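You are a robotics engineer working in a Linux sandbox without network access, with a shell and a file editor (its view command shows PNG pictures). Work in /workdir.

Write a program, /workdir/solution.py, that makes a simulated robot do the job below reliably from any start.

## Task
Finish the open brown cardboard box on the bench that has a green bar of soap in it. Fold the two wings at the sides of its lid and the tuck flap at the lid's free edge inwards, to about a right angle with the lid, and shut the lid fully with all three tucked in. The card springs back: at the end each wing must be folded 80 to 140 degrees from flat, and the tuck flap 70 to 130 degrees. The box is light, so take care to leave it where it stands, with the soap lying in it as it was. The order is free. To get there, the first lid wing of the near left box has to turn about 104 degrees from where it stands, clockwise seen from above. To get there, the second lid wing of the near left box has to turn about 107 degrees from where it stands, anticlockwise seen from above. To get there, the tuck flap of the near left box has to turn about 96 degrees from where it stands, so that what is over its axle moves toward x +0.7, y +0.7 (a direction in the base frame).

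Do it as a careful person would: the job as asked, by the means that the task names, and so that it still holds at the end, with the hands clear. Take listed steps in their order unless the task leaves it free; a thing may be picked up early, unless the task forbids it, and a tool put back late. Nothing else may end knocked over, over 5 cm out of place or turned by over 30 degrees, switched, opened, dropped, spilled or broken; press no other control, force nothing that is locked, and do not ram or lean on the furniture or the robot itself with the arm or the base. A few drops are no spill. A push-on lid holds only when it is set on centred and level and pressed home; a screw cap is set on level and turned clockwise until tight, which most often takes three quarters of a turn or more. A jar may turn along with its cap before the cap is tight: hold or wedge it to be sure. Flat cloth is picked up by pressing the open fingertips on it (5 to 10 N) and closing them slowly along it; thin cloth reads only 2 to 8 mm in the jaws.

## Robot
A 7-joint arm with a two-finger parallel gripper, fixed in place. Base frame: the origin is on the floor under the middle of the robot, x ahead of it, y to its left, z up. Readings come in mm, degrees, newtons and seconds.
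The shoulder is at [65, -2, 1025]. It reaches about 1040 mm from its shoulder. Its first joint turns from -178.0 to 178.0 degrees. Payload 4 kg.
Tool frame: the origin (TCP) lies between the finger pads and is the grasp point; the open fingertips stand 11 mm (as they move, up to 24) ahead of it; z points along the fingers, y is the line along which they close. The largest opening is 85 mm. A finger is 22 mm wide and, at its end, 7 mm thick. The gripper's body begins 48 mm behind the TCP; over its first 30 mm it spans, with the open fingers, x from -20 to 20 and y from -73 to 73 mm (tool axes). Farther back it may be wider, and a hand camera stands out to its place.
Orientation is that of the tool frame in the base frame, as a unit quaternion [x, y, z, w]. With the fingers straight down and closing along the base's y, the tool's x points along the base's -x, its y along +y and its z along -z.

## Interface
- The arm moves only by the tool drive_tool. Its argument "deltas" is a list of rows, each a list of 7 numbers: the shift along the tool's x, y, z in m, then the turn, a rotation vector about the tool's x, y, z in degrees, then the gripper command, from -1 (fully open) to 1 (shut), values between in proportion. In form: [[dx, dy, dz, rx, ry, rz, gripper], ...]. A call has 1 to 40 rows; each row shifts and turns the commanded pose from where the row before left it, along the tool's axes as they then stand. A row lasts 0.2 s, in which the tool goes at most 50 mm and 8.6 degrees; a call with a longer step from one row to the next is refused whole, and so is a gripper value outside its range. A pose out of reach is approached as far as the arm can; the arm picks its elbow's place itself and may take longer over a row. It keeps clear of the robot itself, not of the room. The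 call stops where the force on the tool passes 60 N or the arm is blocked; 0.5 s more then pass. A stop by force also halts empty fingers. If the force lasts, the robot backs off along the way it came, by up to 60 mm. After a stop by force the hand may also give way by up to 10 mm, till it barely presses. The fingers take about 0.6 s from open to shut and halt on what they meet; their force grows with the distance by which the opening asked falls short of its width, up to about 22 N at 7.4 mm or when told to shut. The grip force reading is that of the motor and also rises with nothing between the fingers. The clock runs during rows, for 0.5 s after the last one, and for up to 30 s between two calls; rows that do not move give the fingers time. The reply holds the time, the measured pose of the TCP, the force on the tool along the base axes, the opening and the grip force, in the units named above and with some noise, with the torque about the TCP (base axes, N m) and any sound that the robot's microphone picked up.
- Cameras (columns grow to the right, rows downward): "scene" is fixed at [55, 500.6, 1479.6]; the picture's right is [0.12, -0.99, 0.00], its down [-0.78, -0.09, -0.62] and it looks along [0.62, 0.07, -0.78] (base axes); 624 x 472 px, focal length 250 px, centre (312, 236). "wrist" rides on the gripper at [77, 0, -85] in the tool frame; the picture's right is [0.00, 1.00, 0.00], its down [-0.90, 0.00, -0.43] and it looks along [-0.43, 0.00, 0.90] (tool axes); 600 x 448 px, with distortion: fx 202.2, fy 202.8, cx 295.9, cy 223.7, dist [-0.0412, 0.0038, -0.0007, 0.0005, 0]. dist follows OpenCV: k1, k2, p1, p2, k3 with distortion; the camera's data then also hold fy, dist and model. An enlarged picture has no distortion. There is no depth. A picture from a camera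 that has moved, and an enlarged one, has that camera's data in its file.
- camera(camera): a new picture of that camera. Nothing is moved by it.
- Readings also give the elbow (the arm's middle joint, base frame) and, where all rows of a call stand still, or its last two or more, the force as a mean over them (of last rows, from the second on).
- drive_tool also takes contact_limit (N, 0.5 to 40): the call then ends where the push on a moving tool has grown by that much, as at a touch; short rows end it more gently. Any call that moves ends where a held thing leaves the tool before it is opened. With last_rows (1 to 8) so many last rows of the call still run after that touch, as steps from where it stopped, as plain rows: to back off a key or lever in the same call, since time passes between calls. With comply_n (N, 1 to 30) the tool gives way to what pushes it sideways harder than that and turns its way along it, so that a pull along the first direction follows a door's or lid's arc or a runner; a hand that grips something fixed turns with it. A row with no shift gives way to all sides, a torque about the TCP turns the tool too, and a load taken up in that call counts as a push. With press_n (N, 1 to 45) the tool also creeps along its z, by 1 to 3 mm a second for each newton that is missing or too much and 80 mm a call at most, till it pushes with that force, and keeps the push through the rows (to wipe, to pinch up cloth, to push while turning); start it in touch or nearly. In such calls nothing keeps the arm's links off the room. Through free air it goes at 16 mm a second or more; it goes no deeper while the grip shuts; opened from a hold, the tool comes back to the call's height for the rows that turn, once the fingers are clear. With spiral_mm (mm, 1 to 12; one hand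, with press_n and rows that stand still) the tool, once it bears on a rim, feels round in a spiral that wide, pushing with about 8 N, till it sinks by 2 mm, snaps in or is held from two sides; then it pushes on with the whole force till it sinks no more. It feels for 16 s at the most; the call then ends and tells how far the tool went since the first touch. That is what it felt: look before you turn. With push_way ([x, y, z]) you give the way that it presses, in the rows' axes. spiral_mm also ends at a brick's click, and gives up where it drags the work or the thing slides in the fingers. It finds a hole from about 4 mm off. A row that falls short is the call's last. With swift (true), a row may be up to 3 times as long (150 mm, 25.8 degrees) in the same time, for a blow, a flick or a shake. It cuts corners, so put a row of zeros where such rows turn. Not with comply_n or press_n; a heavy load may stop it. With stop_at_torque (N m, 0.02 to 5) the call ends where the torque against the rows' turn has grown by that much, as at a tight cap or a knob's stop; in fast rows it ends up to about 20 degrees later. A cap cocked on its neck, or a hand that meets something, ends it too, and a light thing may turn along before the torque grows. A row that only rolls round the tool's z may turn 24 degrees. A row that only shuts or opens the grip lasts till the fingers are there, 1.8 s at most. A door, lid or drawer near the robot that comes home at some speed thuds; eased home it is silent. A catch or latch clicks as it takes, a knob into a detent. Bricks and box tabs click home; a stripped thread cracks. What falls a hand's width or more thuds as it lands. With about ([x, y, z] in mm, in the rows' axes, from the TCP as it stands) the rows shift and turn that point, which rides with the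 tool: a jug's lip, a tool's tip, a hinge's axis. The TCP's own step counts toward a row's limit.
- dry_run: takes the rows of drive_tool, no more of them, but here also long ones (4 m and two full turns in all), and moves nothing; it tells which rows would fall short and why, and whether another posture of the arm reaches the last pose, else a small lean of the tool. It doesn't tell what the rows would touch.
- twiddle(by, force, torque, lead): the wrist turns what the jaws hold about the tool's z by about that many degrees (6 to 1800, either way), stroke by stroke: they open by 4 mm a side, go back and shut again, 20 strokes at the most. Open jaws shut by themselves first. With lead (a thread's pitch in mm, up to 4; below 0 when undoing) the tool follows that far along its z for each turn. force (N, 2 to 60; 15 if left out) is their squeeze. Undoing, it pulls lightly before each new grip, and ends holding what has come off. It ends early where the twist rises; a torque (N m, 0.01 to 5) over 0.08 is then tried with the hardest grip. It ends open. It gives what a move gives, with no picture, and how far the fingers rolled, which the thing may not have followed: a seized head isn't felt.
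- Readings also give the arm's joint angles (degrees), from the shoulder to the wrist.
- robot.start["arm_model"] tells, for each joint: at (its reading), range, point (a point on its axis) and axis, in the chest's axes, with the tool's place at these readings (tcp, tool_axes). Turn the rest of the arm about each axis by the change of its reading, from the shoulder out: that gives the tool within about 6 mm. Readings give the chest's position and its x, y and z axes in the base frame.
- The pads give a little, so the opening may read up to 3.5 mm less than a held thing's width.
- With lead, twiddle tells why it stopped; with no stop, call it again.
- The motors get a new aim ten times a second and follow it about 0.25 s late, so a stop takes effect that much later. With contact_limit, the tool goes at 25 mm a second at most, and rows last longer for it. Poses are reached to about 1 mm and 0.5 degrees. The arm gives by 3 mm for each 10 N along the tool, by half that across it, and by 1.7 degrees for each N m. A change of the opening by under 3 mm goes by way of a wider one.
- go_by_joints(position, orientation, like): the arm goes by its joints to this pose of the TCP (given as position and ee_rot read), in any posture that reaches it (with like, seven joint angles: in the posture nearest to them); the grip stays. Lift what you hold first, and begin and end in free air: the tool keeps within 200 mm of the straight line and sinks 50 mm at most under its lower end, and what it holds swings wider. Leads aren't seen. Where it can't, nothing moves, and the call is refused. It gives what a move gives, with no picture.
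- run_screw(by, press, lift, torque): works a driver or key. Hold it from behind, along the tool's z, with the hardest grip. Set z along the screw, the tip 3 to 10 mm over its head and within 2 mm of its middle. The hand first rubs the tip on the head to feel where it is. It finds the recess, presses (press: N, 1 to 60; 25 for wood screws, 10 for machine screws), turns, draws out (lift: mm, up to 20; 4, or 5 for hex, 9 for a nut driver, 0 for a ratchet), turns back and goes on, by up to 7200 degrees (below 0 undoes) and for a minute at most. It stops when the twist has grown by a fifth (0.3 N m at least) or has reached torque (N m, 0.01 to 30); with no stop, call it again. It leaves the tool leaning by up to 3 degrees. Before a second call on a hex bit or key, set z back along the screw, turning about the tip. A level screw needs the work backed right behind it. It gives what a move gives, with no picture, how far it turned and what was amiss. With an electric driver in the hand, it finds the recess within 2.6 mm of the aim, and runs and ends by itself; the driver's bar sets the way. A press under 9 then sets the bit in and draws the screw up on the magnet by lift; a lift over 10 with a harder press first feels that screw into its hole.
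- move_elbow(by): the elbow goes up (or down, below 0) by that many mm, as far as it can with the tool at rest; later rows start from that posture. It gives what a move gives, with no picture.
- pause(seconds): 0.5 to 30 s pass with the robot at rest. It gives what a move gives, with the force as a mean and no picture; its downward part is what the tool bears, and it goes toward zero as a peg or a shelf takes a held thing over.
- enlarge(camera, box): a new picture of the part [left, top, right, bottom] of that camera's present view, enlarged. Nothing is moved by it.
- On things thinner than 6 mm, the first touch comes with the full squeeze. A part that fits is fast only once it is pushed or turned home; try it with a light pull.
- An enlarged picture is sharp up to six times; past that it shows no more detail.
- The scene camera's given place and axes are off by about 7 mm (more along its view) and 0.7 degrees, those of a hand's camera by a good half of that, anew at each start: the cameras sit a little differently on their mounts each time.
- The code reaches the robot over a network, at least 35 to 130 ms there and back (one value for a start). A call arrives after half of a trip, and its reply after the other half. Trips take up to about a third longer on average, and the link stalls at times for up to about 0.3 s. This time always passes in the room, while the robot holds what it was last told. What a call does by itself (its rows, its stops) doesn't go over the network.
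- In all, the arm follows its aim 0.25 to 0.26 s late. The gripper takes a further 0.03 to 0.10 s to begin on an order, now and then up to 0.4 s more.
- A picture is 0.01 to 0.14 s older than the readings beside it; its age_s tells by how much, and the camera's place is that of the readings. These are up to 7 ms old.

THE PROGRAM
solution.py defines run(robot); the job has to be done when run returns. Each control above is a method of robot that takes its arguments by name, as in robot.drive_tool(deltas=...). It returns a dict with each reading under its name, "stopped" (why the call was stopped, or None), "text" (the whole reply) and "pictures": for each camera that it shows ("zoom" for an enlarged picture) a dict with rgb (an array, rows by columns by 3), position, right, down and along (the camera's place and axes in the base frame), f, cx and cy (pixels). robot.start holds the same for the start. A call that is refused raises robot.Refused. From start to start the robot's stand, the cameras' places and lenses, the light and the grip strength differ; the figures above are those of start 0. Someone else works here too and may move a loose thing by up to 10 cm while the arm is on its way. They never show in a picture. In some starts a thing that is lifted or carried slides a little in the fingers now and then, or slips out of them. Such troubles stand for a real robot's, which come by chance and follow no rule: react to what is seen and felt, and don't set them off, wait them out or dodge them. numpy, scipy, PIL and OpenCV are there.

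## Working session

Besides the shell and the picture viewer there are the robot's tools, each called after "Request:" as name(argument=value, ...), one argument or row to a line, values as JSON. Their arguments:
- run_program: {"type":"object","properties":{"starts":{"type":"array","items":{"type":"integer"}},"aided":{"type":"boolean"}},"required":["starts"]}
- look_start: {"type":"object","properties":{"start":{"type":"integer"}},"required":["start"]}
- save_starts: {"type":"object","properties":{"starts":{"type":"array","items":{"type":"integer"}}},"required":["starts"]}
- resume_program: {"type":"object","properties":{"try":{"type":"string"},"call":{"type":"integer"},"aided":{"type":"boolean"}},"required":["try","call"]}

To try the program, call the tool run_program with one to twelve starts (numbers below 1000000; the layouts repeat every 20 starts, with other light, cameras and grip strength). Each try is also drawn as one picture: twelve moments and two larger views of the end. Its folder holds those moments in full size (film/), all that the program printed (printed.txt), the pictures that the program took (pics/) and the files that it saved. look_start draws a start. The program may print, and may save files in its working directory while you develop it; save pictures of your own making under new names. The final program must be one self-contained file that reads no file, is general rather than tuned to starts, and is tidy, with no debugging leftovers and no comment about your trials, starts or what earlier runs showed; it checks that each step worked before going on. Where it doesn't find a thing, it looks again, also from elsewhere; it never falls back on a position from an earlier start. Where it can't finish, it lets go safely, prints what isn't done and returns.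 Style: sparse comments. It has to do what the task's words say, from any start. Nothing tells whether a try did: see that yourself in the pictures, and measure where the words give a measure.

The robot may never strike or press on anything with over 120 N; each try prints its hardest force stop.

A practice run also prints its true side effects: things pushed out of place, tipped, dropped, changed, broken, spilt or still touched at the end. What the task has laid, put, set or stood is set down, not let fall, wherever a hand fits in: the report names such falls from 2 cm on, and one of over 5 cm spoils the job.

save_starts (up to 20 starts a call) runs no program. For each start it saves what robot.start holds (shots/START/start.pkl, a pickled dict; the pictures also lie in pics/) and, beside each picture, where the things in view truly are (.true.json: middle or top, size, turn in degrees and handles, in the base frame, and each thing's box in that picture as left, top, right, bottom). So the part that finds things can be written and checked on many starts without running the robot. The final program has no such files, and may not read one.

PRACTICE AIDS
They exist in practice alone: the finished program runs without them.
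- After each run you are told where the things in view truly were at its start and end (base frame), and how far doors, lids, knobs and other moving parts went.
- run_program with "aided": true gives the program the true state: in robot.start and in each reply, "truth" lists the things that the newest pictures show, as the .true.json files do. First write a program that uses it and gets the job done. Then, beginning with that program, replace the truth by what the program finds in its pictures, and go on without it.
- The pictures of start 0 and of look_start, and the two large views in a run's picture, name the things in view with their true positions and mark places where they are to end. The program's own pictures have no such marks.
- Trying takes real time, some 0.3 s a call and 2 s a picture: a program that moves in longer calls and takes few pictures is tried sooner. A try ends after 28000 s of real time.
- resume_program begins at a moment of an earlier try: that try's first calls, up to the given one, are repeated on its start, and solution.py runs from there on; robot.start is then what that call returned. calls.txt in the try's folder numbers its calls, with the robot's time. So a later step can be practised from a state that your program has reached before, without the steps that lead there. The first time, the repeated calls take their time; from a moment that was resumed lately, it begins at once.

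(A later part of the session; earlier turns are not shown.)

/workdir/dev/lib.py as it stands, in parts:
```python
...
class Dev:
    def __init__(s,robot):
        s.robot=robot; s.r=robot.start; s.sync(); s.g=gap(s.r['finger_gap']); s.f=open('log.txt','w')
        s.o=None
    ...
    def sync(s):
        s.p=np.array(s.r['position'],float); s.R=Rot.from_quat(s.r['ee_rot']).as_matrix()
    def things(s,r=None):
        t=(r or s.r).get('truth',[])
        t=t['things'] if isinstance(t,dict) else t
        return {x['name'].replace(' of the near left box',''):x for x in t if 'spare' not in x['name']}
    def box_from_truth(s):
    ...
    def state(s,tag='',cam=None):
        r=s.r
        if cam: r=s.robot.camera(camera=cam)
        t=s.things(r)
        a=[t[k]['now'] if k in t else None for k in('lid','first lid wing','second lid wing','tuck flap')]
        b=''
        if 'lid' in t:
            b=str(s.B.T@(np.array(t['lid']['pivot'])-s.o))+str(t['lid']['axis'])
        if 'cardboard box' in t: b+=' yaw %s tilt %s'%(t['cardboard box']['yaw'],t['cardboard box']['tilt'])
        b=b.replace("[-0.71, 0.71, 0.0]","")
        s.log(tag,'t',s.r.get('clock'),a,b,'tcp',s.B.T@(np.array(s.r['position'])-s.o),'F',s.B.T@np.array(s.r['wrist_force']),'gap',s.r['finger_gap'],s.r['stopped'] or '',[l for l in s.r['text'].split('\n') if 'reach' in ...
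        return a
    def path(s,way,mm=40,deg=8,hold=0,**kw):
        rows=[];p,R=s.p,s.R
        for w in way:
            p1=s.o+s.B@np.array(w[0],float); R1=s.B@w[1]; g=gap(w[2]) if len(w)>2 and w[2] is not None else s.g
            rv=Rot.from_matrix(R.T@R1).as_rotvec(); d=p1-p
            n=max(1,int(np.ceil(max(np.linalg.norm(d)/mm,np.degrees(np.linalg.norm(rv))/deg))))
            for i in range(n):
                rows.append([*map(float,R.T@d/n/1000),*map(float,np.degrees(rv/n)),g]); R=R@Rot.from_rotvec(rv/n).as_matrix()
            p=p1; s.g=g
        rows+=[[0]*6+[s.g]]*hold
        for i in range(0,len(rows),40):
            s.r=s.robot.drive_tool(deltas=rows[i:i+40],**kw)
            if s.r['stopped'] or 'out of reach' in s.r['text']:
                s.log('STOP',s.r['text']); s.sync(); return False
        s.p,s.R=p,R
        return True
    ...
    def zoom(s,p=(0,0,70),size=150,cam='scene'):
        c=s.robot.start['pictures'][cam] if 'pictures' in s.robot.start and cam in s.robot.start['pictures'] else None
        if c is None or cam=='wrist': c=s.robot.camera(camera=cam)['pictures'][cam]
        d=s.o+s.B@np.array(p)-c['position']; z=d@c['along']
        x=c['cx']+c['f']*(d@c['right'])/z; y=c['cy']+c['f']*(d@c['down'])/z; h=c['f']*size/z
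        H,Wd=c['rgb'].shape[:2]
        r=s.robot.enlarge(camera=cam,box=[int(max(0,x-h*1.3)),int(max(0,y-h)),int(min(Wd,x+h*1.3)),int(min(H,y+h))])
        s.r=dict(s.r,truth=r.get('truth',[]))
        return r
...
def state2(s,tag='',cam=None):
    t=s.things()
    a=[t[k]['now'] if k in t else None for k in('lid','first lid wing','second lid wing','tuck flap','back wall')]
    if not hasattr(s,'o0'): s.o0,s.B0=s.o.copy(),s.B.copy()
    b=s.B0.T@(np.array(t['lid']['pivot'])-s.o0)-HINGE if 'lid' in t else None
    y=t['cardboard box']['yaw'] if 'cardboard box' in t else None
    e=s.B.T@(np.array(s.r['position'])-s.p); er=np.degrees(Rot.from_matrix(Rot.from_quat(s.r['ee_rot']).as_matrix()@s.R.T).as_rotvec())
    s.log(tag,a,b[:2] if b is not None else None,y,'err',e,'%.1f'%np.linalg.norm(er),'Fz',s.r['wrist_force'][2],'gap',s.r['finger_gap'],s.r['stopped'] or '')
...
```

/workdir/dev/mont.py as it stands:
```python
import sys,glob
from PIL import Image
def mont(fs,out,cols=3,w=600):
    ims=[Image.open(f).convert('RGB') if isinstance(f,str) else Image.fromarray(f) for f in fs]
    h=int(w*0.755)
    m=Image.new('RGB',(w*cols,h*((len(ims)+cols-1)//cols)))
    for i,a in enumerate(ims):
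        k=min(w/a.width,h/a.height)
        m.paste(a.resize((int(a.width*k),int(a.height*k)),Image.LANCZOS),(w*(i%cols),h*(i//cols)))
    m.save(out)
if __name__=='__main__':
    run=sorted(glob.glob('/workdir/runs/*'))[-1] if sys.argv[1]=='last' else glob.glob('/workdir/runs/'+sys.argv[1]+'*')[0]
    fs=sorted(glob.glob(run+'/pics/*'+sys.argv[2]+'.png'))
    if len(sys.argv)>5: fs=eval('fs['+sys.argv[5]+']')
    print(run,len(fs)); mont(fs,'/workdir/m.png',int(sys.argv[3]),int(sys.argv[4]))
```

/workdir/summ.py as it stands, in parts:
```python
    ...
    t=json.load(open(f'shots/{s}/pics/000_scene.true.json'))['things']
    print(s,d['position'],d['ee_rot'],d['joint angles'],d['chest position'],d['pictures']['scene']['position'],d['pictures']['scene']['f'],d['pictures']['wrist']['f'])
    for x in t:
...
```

```bash
cd /workdir; cat $(ls -d runs/*|tail -1)/log.txt; python3 dev/mont.py last zoom 4 450
```

```text
start [-8.0, 6.0, 3.0, 4.0, 90.0] [-0.  0.] None err [0. 0. 0.] 0.0 Fz 0.4 gap 85.3 
view [-8.0, 6.0, 3.0, 4.0, 90.0] [-0.  0.] 45.0 err [-0.9  0.6 -1.2] 0.2 Fz 0.9 gap 85.3 
still [-8.0, 6.0, 3.0, 4.0, 90.0] [-0.  0.] 45.0 err [-1.   0.5 -1. ] 0.3 Fz -0.3 gap 85.3 
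still [-8.0, 6.0, 3.0, 4.0, 90.0] [-0.  0.] 45.0 err [-1.   0.5 -1. ] 0.3 Fz -0.5 gap 85.3 
still [-8.0, 6.0, 3.0, 4.0, 90.0] [-0.  0.] 45.0 err [-1.1  0.4 -1.1] 0.3 Fz -0.1 gap 85.3 
above [-8.0, 6.0, 3.0, 4.0, 90.0] [-0.  0.] 45.0 err [-0.2 -0.2  0.2] 0.3 Fz 0.3 gap 24.8 
near [-8.0, 6.0, 3.0, 4.0, 90.0] [-0.  0.] 45.0 err [-0.2 -0.8 -0.1] 0.1 Fz -1.2 gap 24.8 
grip [-8.0, 6.0, 3.0, 4.0, 90.0] [-0.  0.] 45.0 err [-0.2 -0.8 -0.1] 0.1 Fz 0.2 gap 5.5 
to 35 [-4.4, 25.6, 3.0, 4.0, 90.8] [ 1.4 -0. ] 45.0 err [-0.8 -0.4  1. ] 0.2 Fz 0.1 gap 5.3 
to 65 [-4.0, 58.2, 3.0, 4.0, 90.8] [2.1 0.7] 45.0 err [-0.6  0.1  1. ] 0.3 Fz -0.6 gap 5.5 
to 95 [-4.9, 92.9, 3.0, 4.0, 90.8] [2.1 0.7] 45.0 err [-0.5  1.   1.6] 0.2 Fz -0.5 gap 5.5 
to 125 [-7.2, 121.1, 3.0, 4.0, 89.7] [-0.  -1.4] 45.0 err [0.3 0.3 1.6] 0.4 Fz 0.2 gap 5.5 
130 [-8.2, 119.9, 3.0, 4.0, 87.4] [-2.1 -0.7] 45.0 err [-0.2  0.9  2.1] 0.4 Fz 0.7 gap 5.5 
back [-9.1, 107.9, 3.0, 4.0, 86.9] [-2.1 -0.7] 45.0 err [0.2 0.3 1.4] 0.4 Fz 0.1 gap 5.5 
open [-9.1, 108.3, 3.0, 4.0, 86.9] [-2.1 -0.7] 45.0 err [-0.  -0.1  1.3] 0.4 Fz -0.4 gap 11.6 
off [-9.1, 108.3, 3.0, 4.0, 86.9] [-2.1 -0.7] 45.0 err [ 0.1 -0.1  3.5] 0.4 Fz -0.2 gap 11.6 
above [-9.1, 108.3, 3.0, 4.0, 86.9] [-2.1 -0.7] 45.0 err [-1.   1.1  0.7] 0.3 Fz -0.3 gap 25.3 
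near [-9.1, 108.3, 3.0, 4.0, 86.9] [-2.1 -0.7] 45.0 err [1.5 0.1 0.7] 0.1 Fz -0.1 gap 25.3 
grip [-9.1, 108.3, 3.2, 4.0, 87.3] [-2.1 -0.7] 45.0 err [1.4 0.  0.7] 0.1 Fz 0.7 gap 7.1 
to 35 [-7.3, 108.6, 21.3, 4.0, 90.8] [ 0.7 -0.7] 45.0 err [0.1 1.2 3. ] 0.2 Fz -0.2 gap 7.1 
to 65 [-5.4, 109.0, 51.8, 4.0, 90.8] [ 0.7 -0.7] 45.0 err [-0.2 -0.2  2.5] 0.2 Fz 0.0 gap 7.1 
to 95 [-5.1, 109.3, 93.4, 4.0, 90.8] [ 0.7 -0.7] 45.0 err [1.1 0.3 2.8] 0.2 Fz 0.6 gap 7.1 
to 125 [-8.2, 109.5, 119.3, 1.6, 88.0] [-3.5  0.7] 44.0 err [ 0.9 -0.1  2.5] 0.2 Fz -0.2 gap 7.1 
130 [-8.9, 109.6, 120.0, 1.8, 86.6] [-4.2  1.4] 44.0 err [1.  0.1 3.1] 0.4 Fz -1.2 gap 7.1 
back [-9.2, 109.7, 109.6, 2.0, 86.6] [-4.9  0.7] 44.0 err [ 0.1 -0.1  3.5] 0.4 Fz 0.2 gap 7.1 
open [-9.2, 109.7, 109.6, 2.0, 86.6] [-4.9  0.7] 44.0 err [ 0.1 -0.1  3.5] 0.4 Fz -0.8 gap 11.8 
off [-9.2, 109.7, 109.6, 2.0, 86.6] [-4.9  0.7] 44.0 err [1.  0.6 4.1] 0.4 Fz 0.7 gap 11.8 
above [-9.2, 109.7, 109.6, 2.0, 86.6] [-4.9  0.7] 44.0 err [ 0.8 -0.2  2.7] 0.3 Fz 1.2 gap 25.2 
near [-9.2, 109.7, 109.6, 2.0, 86.6] [-4.9  0.7] 44.0 err [ 0.8 -0.6  2.8] 0.2 Fz 0.3 gap 25.2 
grip [-9.2, 109.8, 109.7, 2.3, 87.4] [-3.5  0.7] 44.0 err [ 0.6 -0.7  3. ] 0.2 Fz -0.2 gap 2.5 
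pre 0 3 [-9.1, 109.9, 109.9, 14.1, 87.1] [-4.2  1.4] 44.0 err [ 0.4 -0.6  4. ] 0.4 Fz 1.2 gap 1.5 
pre 0 12 [-10.4, 110.0, 110.0, 23.8, 87.9] [-4.2  1.4] 44.0 err [ 0.1 -0.4  3.7] 0.3 Fz 1.8 gap 1.5 
pre -6 12 [-17.2, 110.1, 110.2, 30.0, 88.4] [-4.2  1.4] 44.0 err [-0.   0.1  3.9] 0.4 Fz 0.8 gap 1.5 
pre -12 12 [-25.1, 110.1, 110.3, 36.3, 90.1] [-2.8  1.4] 44.0 err [ 1.2 -0.1  3.4] 0.3 Fz 1.5 gap 1.5 
open [-15.9, 110.2, 110.3, 23.2, 87.8] [-4.9  2.1] 44.0 err [ 1.5 -0.2  2.8] 0.3 Fz 0.5 gap 20.1 
off [-15.9, 110.2, 110.3, 23.2, 87.8] [-4.9  2.1] 44.0 err [0.7 0.8 3.2] 0.3 Fz -0.6 gap 20.1 
above [-15.9, 110.2, 110.3, 23.2, 87.8] [-4.9  2.1] 44.0 err [ 0.6 -0.3  4.2] 0.1 Fz 0.3 gap 0.0 
near [-15.9, 110.2, 110.3, 23.2, 87.8] [-4.9  2.1] 44.0 err [-1.  -0.5  3. ] 0.1 Fz -0.4 gap 0.0 
th 39 [-17.3, 110.2, 110.3, 28.0, 88.4] [-4.2  1.4] 44.0 err [ 0.3 -0.7  3.5] 0.1 Fz 0.4 gap 0.0 
th 56 [-21.3, 110.3, 110.4, 47.6, 90.8] [-2.1  2.1] 44.0 err [ 1.4 -0.6  4.2] 0.2 Fz 0.3 gap 0.0 
th 73 [-21.0, 110.3, 110.5, 70.2, 89.5] [-3.5  2.1] 44.0 err [ 0.8 -0.4  3.5] 0.1 Fz 1.2 gap 0.0 
th 90 [-20.3, 110.4, 110.6, 89.0, 88.5] [-4.2  1.4] 44.0 err [ 1.2 -0.1  3. ] 0.2 Fz 0.3 gap 0.0 
over [-19.5, 110.4, 110.6, 105.5, 88.0] [-4.9  2.1] 44.0 err [ 0.5 -0.3  3. ] 0.1 Fz -0.3 gap 0.0 
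rel [-16.9, 110.4, 110.7, 95.7, 87.7] [-4.9  2.1] 44.0 err [ 0.4 -0.5  4.5] 0.1 Fz 0.4 gap 0.0 
behind [-16.9, 110.4, 110.7, 95.7, 87.7] [-4.9  2.1] 44.0 err [ 1.2 -0.   3.4] 0.3 Fz 0.6 gap 0.0 
push 20 [17.4, 110.5, 110.7, 95.4, 90.8] [-2.1  2.1] 44.0 err [-0.2  0.3  3.2] 0.3 Fz -0.7 gap 0.0 
push 70 [66.4, 110.5, 110.8, 95.0, 90.8] [-2.1  2.1] 44.0 err [ 1.  -0.9  4.3] 0.3 Fz 0.2 gap 0.0 
push 76 [72.7, 110.5, 110.8, 94.9, 90.8] [-2.1  2.1] 44.0 err [-0.1 -0.3  3.9] 0.2 Fz -0.2 gap 0.0 
push 80 [74.9, 110.5, 110.8, 93.0, 90.9] [-1.4  1.4] 44.0 err [ 0.5 -0.4  6.1] 0.4 Fz 2.6 gap 0.0 
push 83 [74.8, 110.5, 110.8, 93.1, 91.1] [-1.4  1.4] 44.0 err [ 0.2 -0.4  9.9] 0.5 Fz 6.5 gap 0.0 
push 86 [74.8, 110.5, 110.8, 93.0, 91.2] [-0.7  2.1] 44.0 err [ 0.7 -0.5 14.1] 0.7 Fz 11.6 gap 0.0 
push 88 [74.8, 110.5, 110.8, 93.0, 91.2] [0.7 2.1] 44.0 err [ 2.3 -0.3 17.6] 1.0 Fz 16.3 gap 0.0 
push 90 [74.8, 110.5, 110.8, 92.9, 91.2] [0.7 2.1] 44.0 err [ 1.9 -0.3 20.1] 1.1 Fz 19.7 gap 0.0 
push 91 [74.8, 110.5, 110.8, 92.9, 91.2] [1.4 1.4] 44.0 err [ 2.2 -0.3 21.4] 1.1 Fz 20.4 gap 0.0 
push 92 [74.8, 110.5, 110.8, 92.8, 91.3] [1.4 1.4] 44.0 err [ 2.6 -0.4 22.8] 1.2 Fz 22.9 gap 0.0 
push 93 [74.8, 110.5, 110.8, 92.8, 91.3] [1.4 1.4] 44.0 err [ 2.9 -0.4 24.2] 1.2 Fz 24.4 gap 0.0 
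rel [70.3, 110.5, 110.9, 92.7, 90.8] [-0.   1.4] 44.0 err [ 0.7 -0.3  4.5] 0.3 Fz 0.0 gap 0.0 
end [70.3, 110.5, 110.9, 92.7, 90.8] [-0.   1.4] 44.0 err [-0.1 -2.8  3.9] 0.3 Fz 0.0 gap 0.0 
/workdir/runs/009_start2 4
```

View /workdir/m.png

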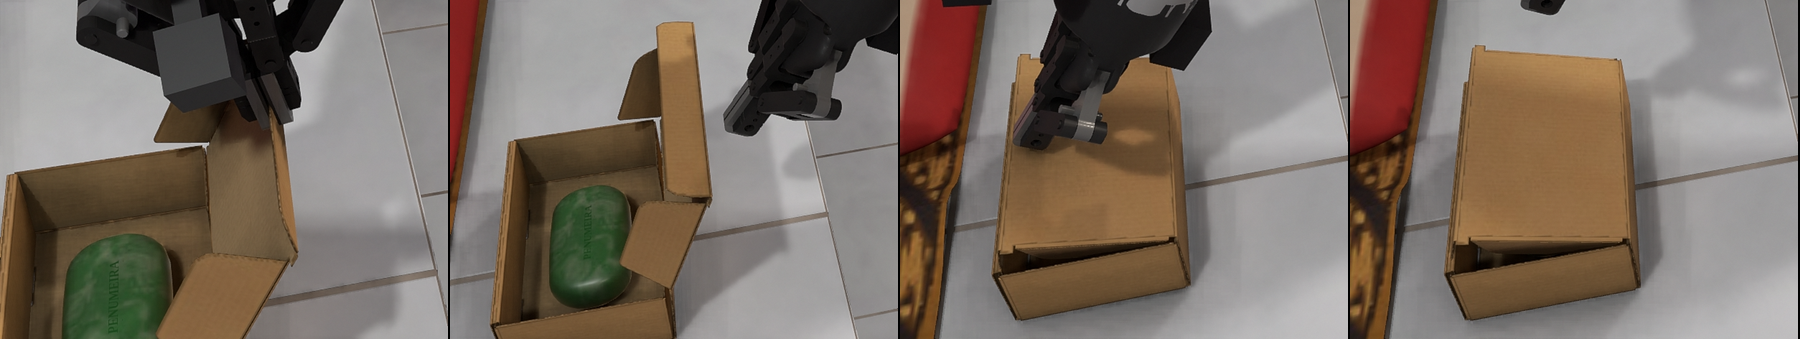

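```bash
mkdir -p /workdir/src; cd /workdir; cat > src/a_head.py <<'E'
"""Fold in the wings and the tuck flap of the open soap box and shut its lid.

Lengths are in mm, angles in degrees. The box frame has its origin in the middle
of the box's floor, U from the lid's hinge to the front wall, V along the hinge
and W up.
"""
import cv2
import numpy as np
from scipy.spatial.transform import Rotation

U, V, W = np.eye(3)

CARD = 1.5
HALF_DEPTH, HALF_WIDTH, HEIGHT = 52.5, 71.5, 53.0
LID_LENGTH, LID_HALF_WIDTH = 99.0, 69.3
FLAP_LENGTH = 24.5
SPRING_BACK = 10.0

FULL_GAP = 85.0
TIP_AHEAD, TIP_HALF_X, TIP_HALF_Y = 24.0, 10.0, 7.0


class Unfinished(Exception):
    pass


def unit(a):
    a = np.asarray(a, float)
    return a / np.linalg.norm(a)


def sin(deg):
    return np.sin(np.radians(deg))


def cos(deg):
    return np.cos(np.radians(deg))


def turn(axis, deg):
    return Rotation.from_rotvec(unit(axis) * np.radians(deg)).as_matrix()


def frame(z, x):
    z = unit(z)
    x = unit(x - z * (x @ z))
    return np.column_stack([x, np.cross(z, x), z])


def steps(first, last, size):
    return np.linspace(first, last, int(np.ceil(abs(last - first) / size)) + 1)


E
cat > src/c_arm.py <<'E'
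class Arm:
    """Takes the tool through poses (position, axes) in the base frame."""

    def __init__(self, robot):
        self.robot = robot
        self.read(robot.start)
        self.p, self.R = self.measured
        self.gap = FULL_GAP
        model = robot.start["arm_model"]
        joints = np.array(model["point"])
        self.shoulder = np.array(robot.start["chest position"]) + joints[0] * [1, 1, 0]
        self.span = np.linalg.norm(joints[3] - joints[1]) + np.linalg.norm(joints[5] - joints[3])
        self.hand = np.linalg.norm(model["tcp"] - joints[5])

    def read(self, reply):
        self.reply = reply
        self.measured = (np.array(reply["position"], float),
                         Rotation.from_quat(reply["ee_rot"]).as_matrix())

    def slack(self, p, R):
        """How much farther the wrist could stretch at this pose."""
        return self.span - 10 - np.linalg.norm(p - self.hand * R[:, 2] - self.shoulder)

    def outward(self, p):
        return unit((p - self.shoulder) * [1, 1, 0])

    def move(self, poses, gap=None, mm=40.0, deg=8.0, hold=0, limit=None):
        """Returns False where a touch or the arm's reach ended the move early."""
        if gap is not None:
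            self.gap = gap
        grip = 1 - 2 * self.gap / FULL_GAP
        rows, p, R = [], self.p, self.R
        for goal, axes in poses:
            shift = goal - p
            spin = Rotation.from_matrix(R.T @ axes).as_rotvec()
            n = int(max(np.linalg.norm(shift) / mm, np.degrees(np.linalg.norm(spin)) / deg)) + 1
            for _ in range(n):
                rows.append([*(R.T @ shift / n / 1000).tolist(), *np.degrees(spin / n).tolist(), grip])
                R = R @ Rotation.from_rotvec(spin / n).as_matrix()
            p = goal
        rows += [[0.0] * 6 + [grip]] * hold
        options = {"contact_limit": limit} if limit else {}
        for i in range(0, len(rows), 40):
            self.read(self.robot.drive_tool(deltas=rows[i:i + 40], **options))
            if self.reply["stopped"] or "out of reach" in self.reply["text"]:
                self.p, self.R = self.measured
                return False
        # Rows are relative, so the pose they start from is kept near the measured one.
        spin = Rotation.from_matrix(R.T @ self.measured[1]).as_rotvec()
        self.p = (p + self.measured[0]) / 2
        self.R = R @ Rotation.from_rotvec(spin / 2).as_matrix()
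        return True

    def set_gap(self, gap):
        self.move([], gap, hold=2)

    def shift(self, by, **options):
        return self.move([(self.p + by, self.R)], **options)

    def travel(self, p, R, floor, gap=None):
        """Goes to a pose without passing under the height floor, the camera swinging outward."""
        poses = []
        if self.p[2] < floor:
            poses.append((np.append(self.p[:2], floor), self.R))
        over = np.append(p[:2], max(p[2], floor))
        out = self.outward(p)
        a, b = (np.degrees(np.arctan2(np.cross(out, M[:, 0])[2], out @ M[:, 0])) for M in (self.R, R))
        if abs(a - b) > 150:
            middle = ((poses[-1][0] if poses else self.p) + over) / 2
            poses.append(self.within_reach(middle, frame(-W, turn(W, (a + b) / 2) @ out)))
        poses.append((over, R))
        if p[2] < floor:
            poses.append((p, R))
        return self.move(poses, gap, hold=1)

    def within_reach(self, p, R, pivot=None):
        """Leans the hand toward the robot about pivot, then draws it in, till the pose can be reached."""
        pivot = p if pivot is None else pivot
        out = self.outward(p)
        lean = turn(np.cross(out, W), 2.5)
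        for _ in range(10):
            if self.slack(p, R) >= 0:
                break
            p, R = pivot + lean @ (p - pivot), lean @ R
        for _ in range(60):
            if self.slack(p, R) >= 0:
                break
            p = p - 10 * out
        return p, R

    def swing_to(self, p, R):
        """Goes to a pose by the joints, ending with the elbow up and the last joint mid-range."""
        out = self.outward(p)
        like = [float(np.degrees(np.arctan2(out[1], out[0]))), 40, 0, 50, 0, 90, 0]
        try:
            self.read(self.robot.go_by_joints(
                position=p.tolist(), orientation=Rotation.from_matrix(R).as_quat().tolist(), like=like))
            self.p, self.R = self.measured
        except self.robot.Refused:
            self.travel(p, R, min(p[2], self.p[2]))


E
cat > dev/collect.py <<'E'
exec(open('/workdir/src/a_head.py').read()); exec(open('/workdir/src/c_arm.py').read())
import pickle
np.set_printoptions(precision=1,suppress=True,linewidth=200)
def things(r):
    t=r.get('truth',[]); t=t['things'] if isinstance(t,dict) else t
    return {x['name'].replace(' of the near left box',''):x for x in t if 'spare' not in x['name']}
class Box:
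    def __init__(s,t):
        a,b=np.array(t['first lid wing']['pivot']),np.array(t['second lid wing']['pivot'])
        v=unit((a-b)*[1,1,0]); u=np.cross(v,W); s.B=np.column_stack([u,v,W])
        s.h=np.array(t['lid']['pivot']); s.o=s.h+u*52.5; s.o[2]=721
        f=np.array(t['tuck flap']['pivot'])-s.h
        s.lid=np.degrees(np.arctan2(f@u,f[2])); s.wing={1:t['first lid wing']['now'],-1:t['second lid wing']['now']}; s.flap=t['tuck flap']['now']
    def F(s,a=None): return s.B@turn(V,s.lid if a is None else a)
def run(robot):
    arm=Arm(robot); log=open('log.txt','w'); data=[]; T={}
    def upd(r): T.update(things(r))
    def st(tag):
        upd(arm.reply); t=T
        print(tag,[t[k]['now'] if k in t else None for k in('lid','first lid wing','second lid wing','tuck flap','back wall')],t.get('cardboard box',{}).get('centre'),t.get('cardboard box',{}).get('yaw'),'Fz',arm.reply['wrist_force'][2],arm.reply['finger_gap'],arm.reply['stopped'] or '','REACH' if 'out of reach' in arm.reply['text'] else '',file=log,flush=True)
    upd(robot.start)
    c=robot.start['pictures']['wrist']; cam0=arm.R.T@(c['position']-arm.p)
    def shot(tag,target):
        p,R=arm.measured
        cam=p+R@cam0; ax=R@arm0.T@np.column_stack([c['right'],c['down'],c['along']])
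        q=(target-cam)@ax; x=c['cx']+c['f']*q[0]/q[2]; y=c['cy']+c['f']*q[1]/q[2]; h=c['f']*125/q[2]
        r=robot.enlarge(camera='wrist',box=[int(max(0,x-h*1.2)),int(max(0,y-h*.9)),int(min(600,x+h*1.2)),int(min(448,y+h*.9))])
        upd(r); data.append((tag,r['pictures']['zoom'],p,R,things(r)))
    arm0=arm.R.copy()
    def look(tag,order=(0,1,-1)):
        upd(arm.reply); b=Box(T); target=b.o+b.B@[-25,0,85]
        for k in order:
            az,pol=(0,18) if k==0 else (k*80,42)
            h=b.B@[cos(az),sin(az),0]; d=h*sin(pol)+W*cos(pol); cam=target+255*d
            R=frame(-(h*sin(pol-15)+W*cos(pol-15)),h)
            p,R=arm.within_reach(cam-R@cam0,R,cam)
            ok=arm.travel(p,R,b.o[2]+215,FULL_GAP); st(tag+' view%d %s slack %.0f'%(k,arm.reply['joint angles'],arm.slack(p,R))) if tag=='init' or not ok else 0
            shot(tag,target)
        st(tag); return Box(T)
    b=Box(T); out=arm.outward(b.o)
    R=frame(-W+0.25*out,out); cam=b.o+W*400
    arm.swing_to(*arm.within_reach(cam-R@cam0,R,cam)); st('over %s'%arm.reply['joint angles'])
    r=robot.camera(camera='wrist'); upd(r); data.append(('over',r['pictures']['wrist'],*arm.measured,things(r)))
    b=look('init',(0,-1,1))
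    for side in (1,-1):
        F=b.F()
        def wp(th,l=56,r=26,lean=20):
            rad=F@[sin(th),side*cos(th),0]; R=frame(-F[:,2]*cos(lean)-rad*sin(lean),rad)
            return b.h+F@[0,side*LID_HALF_WIDTH,l]+r*rad-TIP_AHEAD*R[:,2],R
        a=b.wing[side]
        arm.travel(*wp(a,140),b.o[2]+215,FULL_GAP); shot('hover',b.o+b.B@[-25,0,60])
        arm.move([wp(a,110)],28); arm.move([wp(a)],limit=3); arm.set_gap(5.5); st('grip')
        arm.move([wp(x) for x in steps(a,124,6)]); st('turned')
        arm.move([wp(x) for x in steps(124,108,6)]); arm.set_gap(12); arm.move([wp(108,140)],mm=20)
        b=look('wing%d'%side,(1,0,-1) if side==1 else (-1,0,1))
    def fp(L,ang,r=5):
        R=frame(-b.F(ang)[:,2],b.B[:,1])
        return b.h+b.F(L)[:,2]*LID_LENGTH+(r-TIP_AHEAD)*-R[:,2]*1+2*TIP_AHEAD*-R[:,2],R
    a=b.lid+b.flap
    arm.travel(*fp(b.lid,a,45),b.o[2]+215,28); arm.move([fp(b.lid,a)],limit=3); arm.set_gap(3.2); st('fgrip')
    arm.move([fp(b.lid+(-16-b.lid)*k,a+(13-a)*k) for k in np.linspace(0,1,6)]); st('pre')
    arm.set_gap(20); arm.move([fp(-14,13,50)],mm=20)
    b=look('pre',(1,-1,0))
    F=b.F(); R=F@frame(-W,U)
    def pp(n,l): return b.h+F@[n,0,LID_LENGTH+l+TIP_AHEAD],R
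    def tp(th,up=0): return pp(FLAP_LENGTH*sin(th)+2,FLAP_LENGTH*cos(th)+up)
    arm.travel(*tp(b.flap,20),b.o[2]+215,0); arm.move([tp(b.flap,5)],hold=1)
    arm.move([tp(x) for x in steps(b.flap,90,8)],mm=4,limit=8); st('f90')
    arm.move([pp(26.5,-9.5)],mm=3,hold=1); st('fover')
    arm.move([pp(29,5),pp(29,40)],mm=10)
    b=look('flap',(0,-1,1))
    R=b.B@frame(-W+0.6*U,U)
    TIP=np.array([[x,y,TIP_AHEAD] for x in(-10,10) for y in(-7,7)])@R.T
    def lp(a,l=80,up=0):
        F=b.F(a); h=TIP@F[:,0]; w=np.exp((h-h.max())/1.5); w/=w.sum(); q=w@TIP
        return b.h+F@[-CARD/2-up,0,l]-q-F[:,0]*(h.max()-q@F[:,0]),R
    arm.travel(*lp(b.lid-15),b.o[2]+215,0)
    arm.move([lp(x) for x in steps(b.lid-15,66,5)]); st('l66')
    arm.move([lp(x) for x in steps(66,90,4)]+[lp(90,up=-4)],limit=7); st('l90'); print(arm.reply['text'],file=log)
    arm.shift(W*40,mm=10); b=look('shut',(0,1,-1))
    pickle.dump(data,open('data.pkl','wb'))
E
echo "exec(open('/workdir/dev/collect.py').read())" > solution.py
```

```text
(no output)
```

Request:
run_program(
  starts=[6],
  aided=true,
)

```text
start 6: the program ran to its end; ended at 121 s after 71 calls; force stops 0; side effects: none; picture: runs/010_start6/film.png
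truly, at the start (base frame, mm): first lid wing of the near left box middle [499.0, 409.0, 819.0], turned to 6.0 degrees (shut 90.0, open 0.0); second lid wing of the near left box middle [620.0, 287.0, 819.0], turned to 3.0 degrees (shut 90.0, open 0.0); tuck flap of the near left box middle [553.0, 341.0, 884.0], turned to 4.0 degrees (shut 90.0, open 0.0); lid of the near left box middle [558.0, 347.0, 823.0], turned to -8.0 degrees (shut 90.0, open -10.0)
truly, at the end (base frame, mm): second lid wing of the near left box middle [641.0, 337.0, 758.0], turned to 110.3 degrees (shut 90.0, open 0.0); tuck flap of the near left box middle [629.0, 417.0, 763.0], turned to 116.8 degrees (shut 90.0, open 0.0); lid of the near left box middle [598.0, 385.0, 775.0], turned to 89.1 degrees (shut 90.0, open -10.0); rim fold of the near left box middle [636.0, 424.0, 775.0], turned to 89.9 degrees (shut 90.0, open 0.0); second side wall of the near left box middle [652.0, 336.0, 748.0], turned to 89.1 degrees (shut 90.0, open 0.0); second back ear of the near left box middle [602.0, 315.0, 748.0], turned to 92.2 degrees (shut 90.0, open 0.0); second front ear of the near left box middle [673.0, 388.0, 749.0], turned to 89.2 degrees (shut 90.0, open 0.0); back wall of the near left box middle [563.0, 349.0, 748.0], turned to 90.9 degrees (shut 90.0, open 0.0); locking flap of the near left box middle [634.0, 422.0, 748.0], turned to 89.9 degrees (shut 90.0, open 0.0); front wall of the near left box middle [637.0, 425.0, 748.0], turned to 89.5 degrees (shut 90.0, open 0.0); cardboard box middle [600.0, 387.0, 721.0], turned 46.0 degrees; first side wall of the near left box middle [548.0, 438.0, 748.0], turned to 89.1 degrees (shut 90.0, open 0.0)
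truly, parts that move: first lid wing of the near left box turns from 90 (shut) to 0 (open) degrees: 6 at the start, 6 to 121.6 on the way, 110 at the end; second lid wing of the near left box turns from 90 (shut) to 0 (open) degrees: 3 at the start, 3 to 122.1 on the way, 110.3 at the end; tuck flap of the near left box turns from 90 (shut) to 0 (open) degrees: 4 at the start, 2.8 to 126.2 on the way, 116.8 at the end; lid of the near left box turns from 90 (shut) to -10 (open) degrees: -8 at the start, -15.8 to 89.1 on the way, 89.1 at the end; rim fold of the near left box turns from 90 (shut) to 0 (open) degrees: 90 at the start, 89.9 to 90 on the way, 89.9 at the end; back wall of the near left box turns from 90 (shut) to 0 (open) degrees: 90 at the start, 88.7 to 91 on the way, 90.9 at the end; first side wall of the near left box turns from 90 (shut) to 0 (open) degrees: 90.5 at the start, 89.1 to 90.5 on the way, 89.1 at the end; second side wall of the near left box turns from 90 (shut) to 0 (open) degrees: 90.5 at the start, 89.1 to 90.5 on the way, 89.1 at the end
```

```bash
cd /workdir; cat $(ls -d runs/*|tail -1)/log.txt; python3 dev/mont.py last '' 6 320 2:
```

```text
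over [46.5, 33.3, 20.1, 68.4, -13.1, 66.1, 8.9] [-8.0, 6.0, 3.0, 4.0, 90.0] [601.0, 389.0, 721.0] 45.0 Fz -0.1 85.2  
init view0 [40.1, 54.5, 17.0, 34.8, -12.9, 94.9, 14.5] slack 22 [-8.0, 6.0, 3.0, 4.0, 90.0] [601.0, 389.0, 721.0] 45.0 Fz 0.5 85.2  
init view-1 [21.8, 62.0, 12.2, 27.0, -34.9, 96.8, -50.4] slack 10 [-8.0, 6.0, 3.0, 4.0, 90.0] [601.0, 389.0, 721.0] 45.0 Fz -0.1 85.2  
init view1 [57.5, 59.3, 17.8, 33.2, 11.4, 94.8, 78.1] slack 19 [-8.0, 6.0, 3.0, 4.0, 90.0] [601.0, 389.0, 721.0] 45.0 Fz 0.6 85.2  
init [-8.0, 6.0, 3.0, 4.0, 90.0] [601.0, 389.0, 721.0] 45.0 Fz 0.6 85.2  
grip [-8.0, 6.0, 3.0, 4.0, 90.0] [601.0, 389.0, 721.0] 45.0 Fz 0.2 5.4  
turned [-7.2, 121.6, 3.0, 3.0, 90.3] [601.0, 388.0, 721.0] 45.0 Fz 0.4 5.4  
wing1 view1 [42.4, 69.3, 4.8, 7.8, -0.9, 117.5, 11.5] slack 22 [-8.3, 110.0, 3.0, 3.1, 89.9] [601.0, 388.0, 721.0] 45.0 Fz 0.0 85.0  REACH
wing1 [-8.3, 110.0, 3.0, 3.1, 89.9] [601.0, 388.0, 721.0] 45.0 Fz -0.5 85.0  
grip [-8.3, 110.0, 3.0, 3.1, 89.9] [601.0, 388.0, 721.0] 45.0 Fz 0.8 5.3  
turned [-7.7, 110.0, 122.1, 2.8, 90.0] [600.0, 388.0, 721.0] 45.0 Fz 0.3 5.3  
wing-1 view-1 [30.5, 72.2, 2.8, 1.2, -0.8, 118.0, 15.2] slack 10 [-8.0, 110.0, 109.4, 2.9, 89.9] [600.0, 388.0, 721.0] 45.0 Fz 0.0 85.0  REACH
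wing-1 [-8.0, 110.0, 109.4, 2.9, 89.9] [600.0, 388.0, 721.0] 45.0 Fz 0.9 85.0  
fgrip [-8.0, 110.0, 109.4, 2.9, 89.9] [600.0, 388.0, 721.0] 45.0 Fz -0.4 2.6  
pre [-15.8, 110.0, 109.6, 28.1, 90.4] [600.0, 387.0, 721.0] 46.0 Fz 1.7 1.6  
pre [-9.9, 110.0, 109.7, 14.9, 89.5] [600.0, 387.0, 721.0] 46.0 Fz 0.4 84.8  
f90 [-11.0, 110.0, 109.9, 94.6, 89.1] [600.0, 387.0, 721.0] 46.0 Fz 0.0 0.2  
fover [-9.2, 110.0, 110.0, 126.2, 89.2] [600.0, 387.0, 721.0] 46.0 Fz 0.2 0.2  
flap [-9.2, 110.0, 110.0, 115.4, 88.7] [600.0, 387.0, 721.0] 46.0 Fz -0.8 85.3  
l66 [65.2, 110.0, 110.2, 115.2, 90.8] [600.0, 387.0, 721.0] 46.0 Fz -0.4 0.1  
l90 [89.1, 110.0, 110.2, 116.9, 91.0] [600.0, 387.0, 721.0] 46.0 Fz 0.6 0.1 stopped in row 8: the force on the tool changed by as much as was asked; the commanded pose now lies on the row's line, as far along as the tool got 
clock: 108.9
position: [615.5, 403.6, 801.7]
ee_rot: [0.889, 0.373, 0.246, -0.103]
wrist_force: [-0.2, -1.0, 0.6]
torque: [-0.03, 0.08, 0.01]
finger_gap: 0.1
grip_force: 25.7
joint angles: [33.9, 49.2, 1.5, 88.5, -32.6, 14.1, 42.2]
elbow: [328.7, 173.1, 1298.1]
joints allow a turn about the tool's z of: [250.0, -220.0]
chest position: [-0.2, -0.0, 1024.7]
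chest axes: [[1.0, 0.0, 0.0], [0.0, 1.0, 0.0], [0.0, 0.0, 1.0]]
stopped in row 8: the force on the tool changed by as much as was asked; the commanded pose now lies on the row's line, as far along as the tool got
shut [89.1, 110.0, 110.3, 116.8, 90.9] [600.0, 387.0, 721.0] 46.0 Fz -0.7 85.2  
/workdir/runs/010_start6 21
```

View /workdir/m.png

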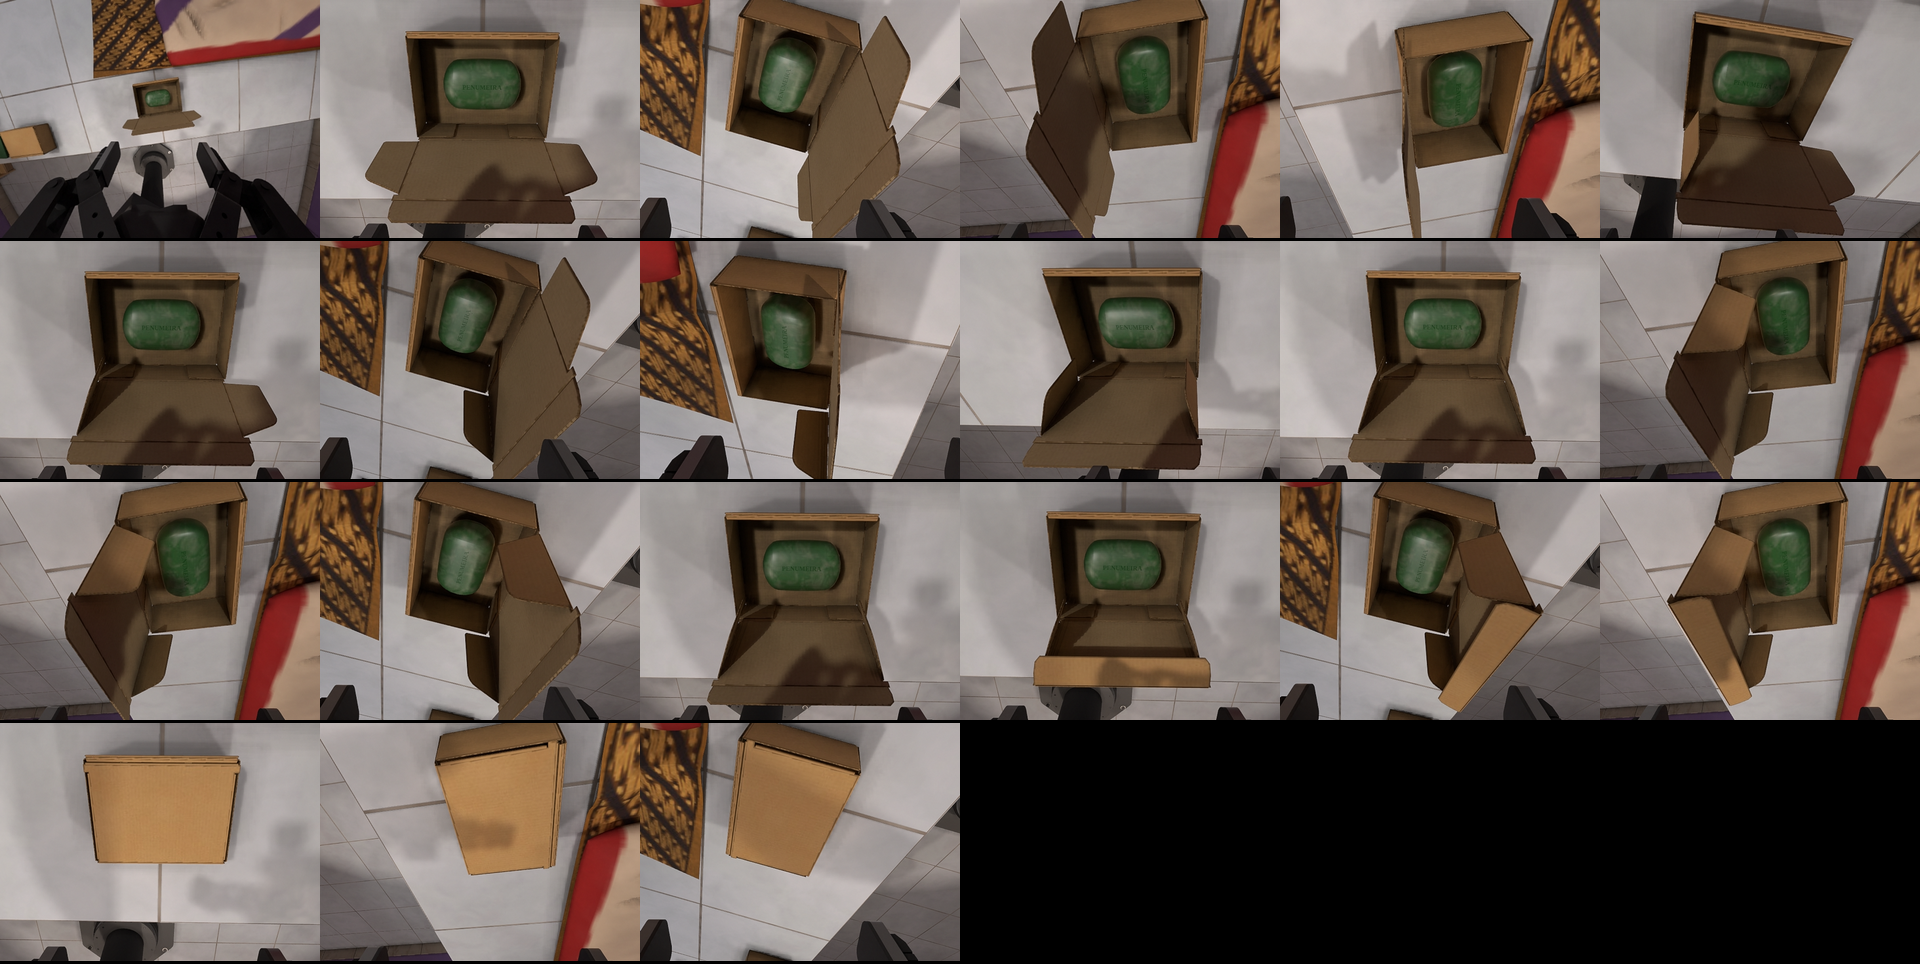

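```bash
cd /workdir; python3 - <<'E'
s=open('src/c_arm.py').read()
s=s.replace("poses.append((np.append(self.p[:2], floor), self.R))","poses.append(self.within_reach(np.append(self.p[:2], floor), self.R))")
s=s.replace("        poses.append((over, R))\n        if p[2] < floor:\n            poses.append((p, R))\n","        if p[2] < floor:\n            poses.append(self.within_reach(over, R))\n        poses.append((p, R))\n")
open('src/c_arm.py','w').write(s)
s=open('dev/collect.py').read()
s=s.replace("h=c['f']*125/q[2]","h=c['f']*140/q[2]").replace("y+h*.9))])","y+h*.9))])").replace("target=b.o+b.B@[-25,0,85]","target=b.o+b.B@[-25,0,80]")
s=s.replace("; print(arm.reply['text'],file=log)","").replace("if tag=='init' or not ok else 0","if not ok else 0")
s=s.replace("R=b.B@frame(-W+0.6*U,U)","R=b.B@frame(-W+0.45*U,U)")
open('dev/collect.py','w').write(s)
E
```

```text
(no output)
```

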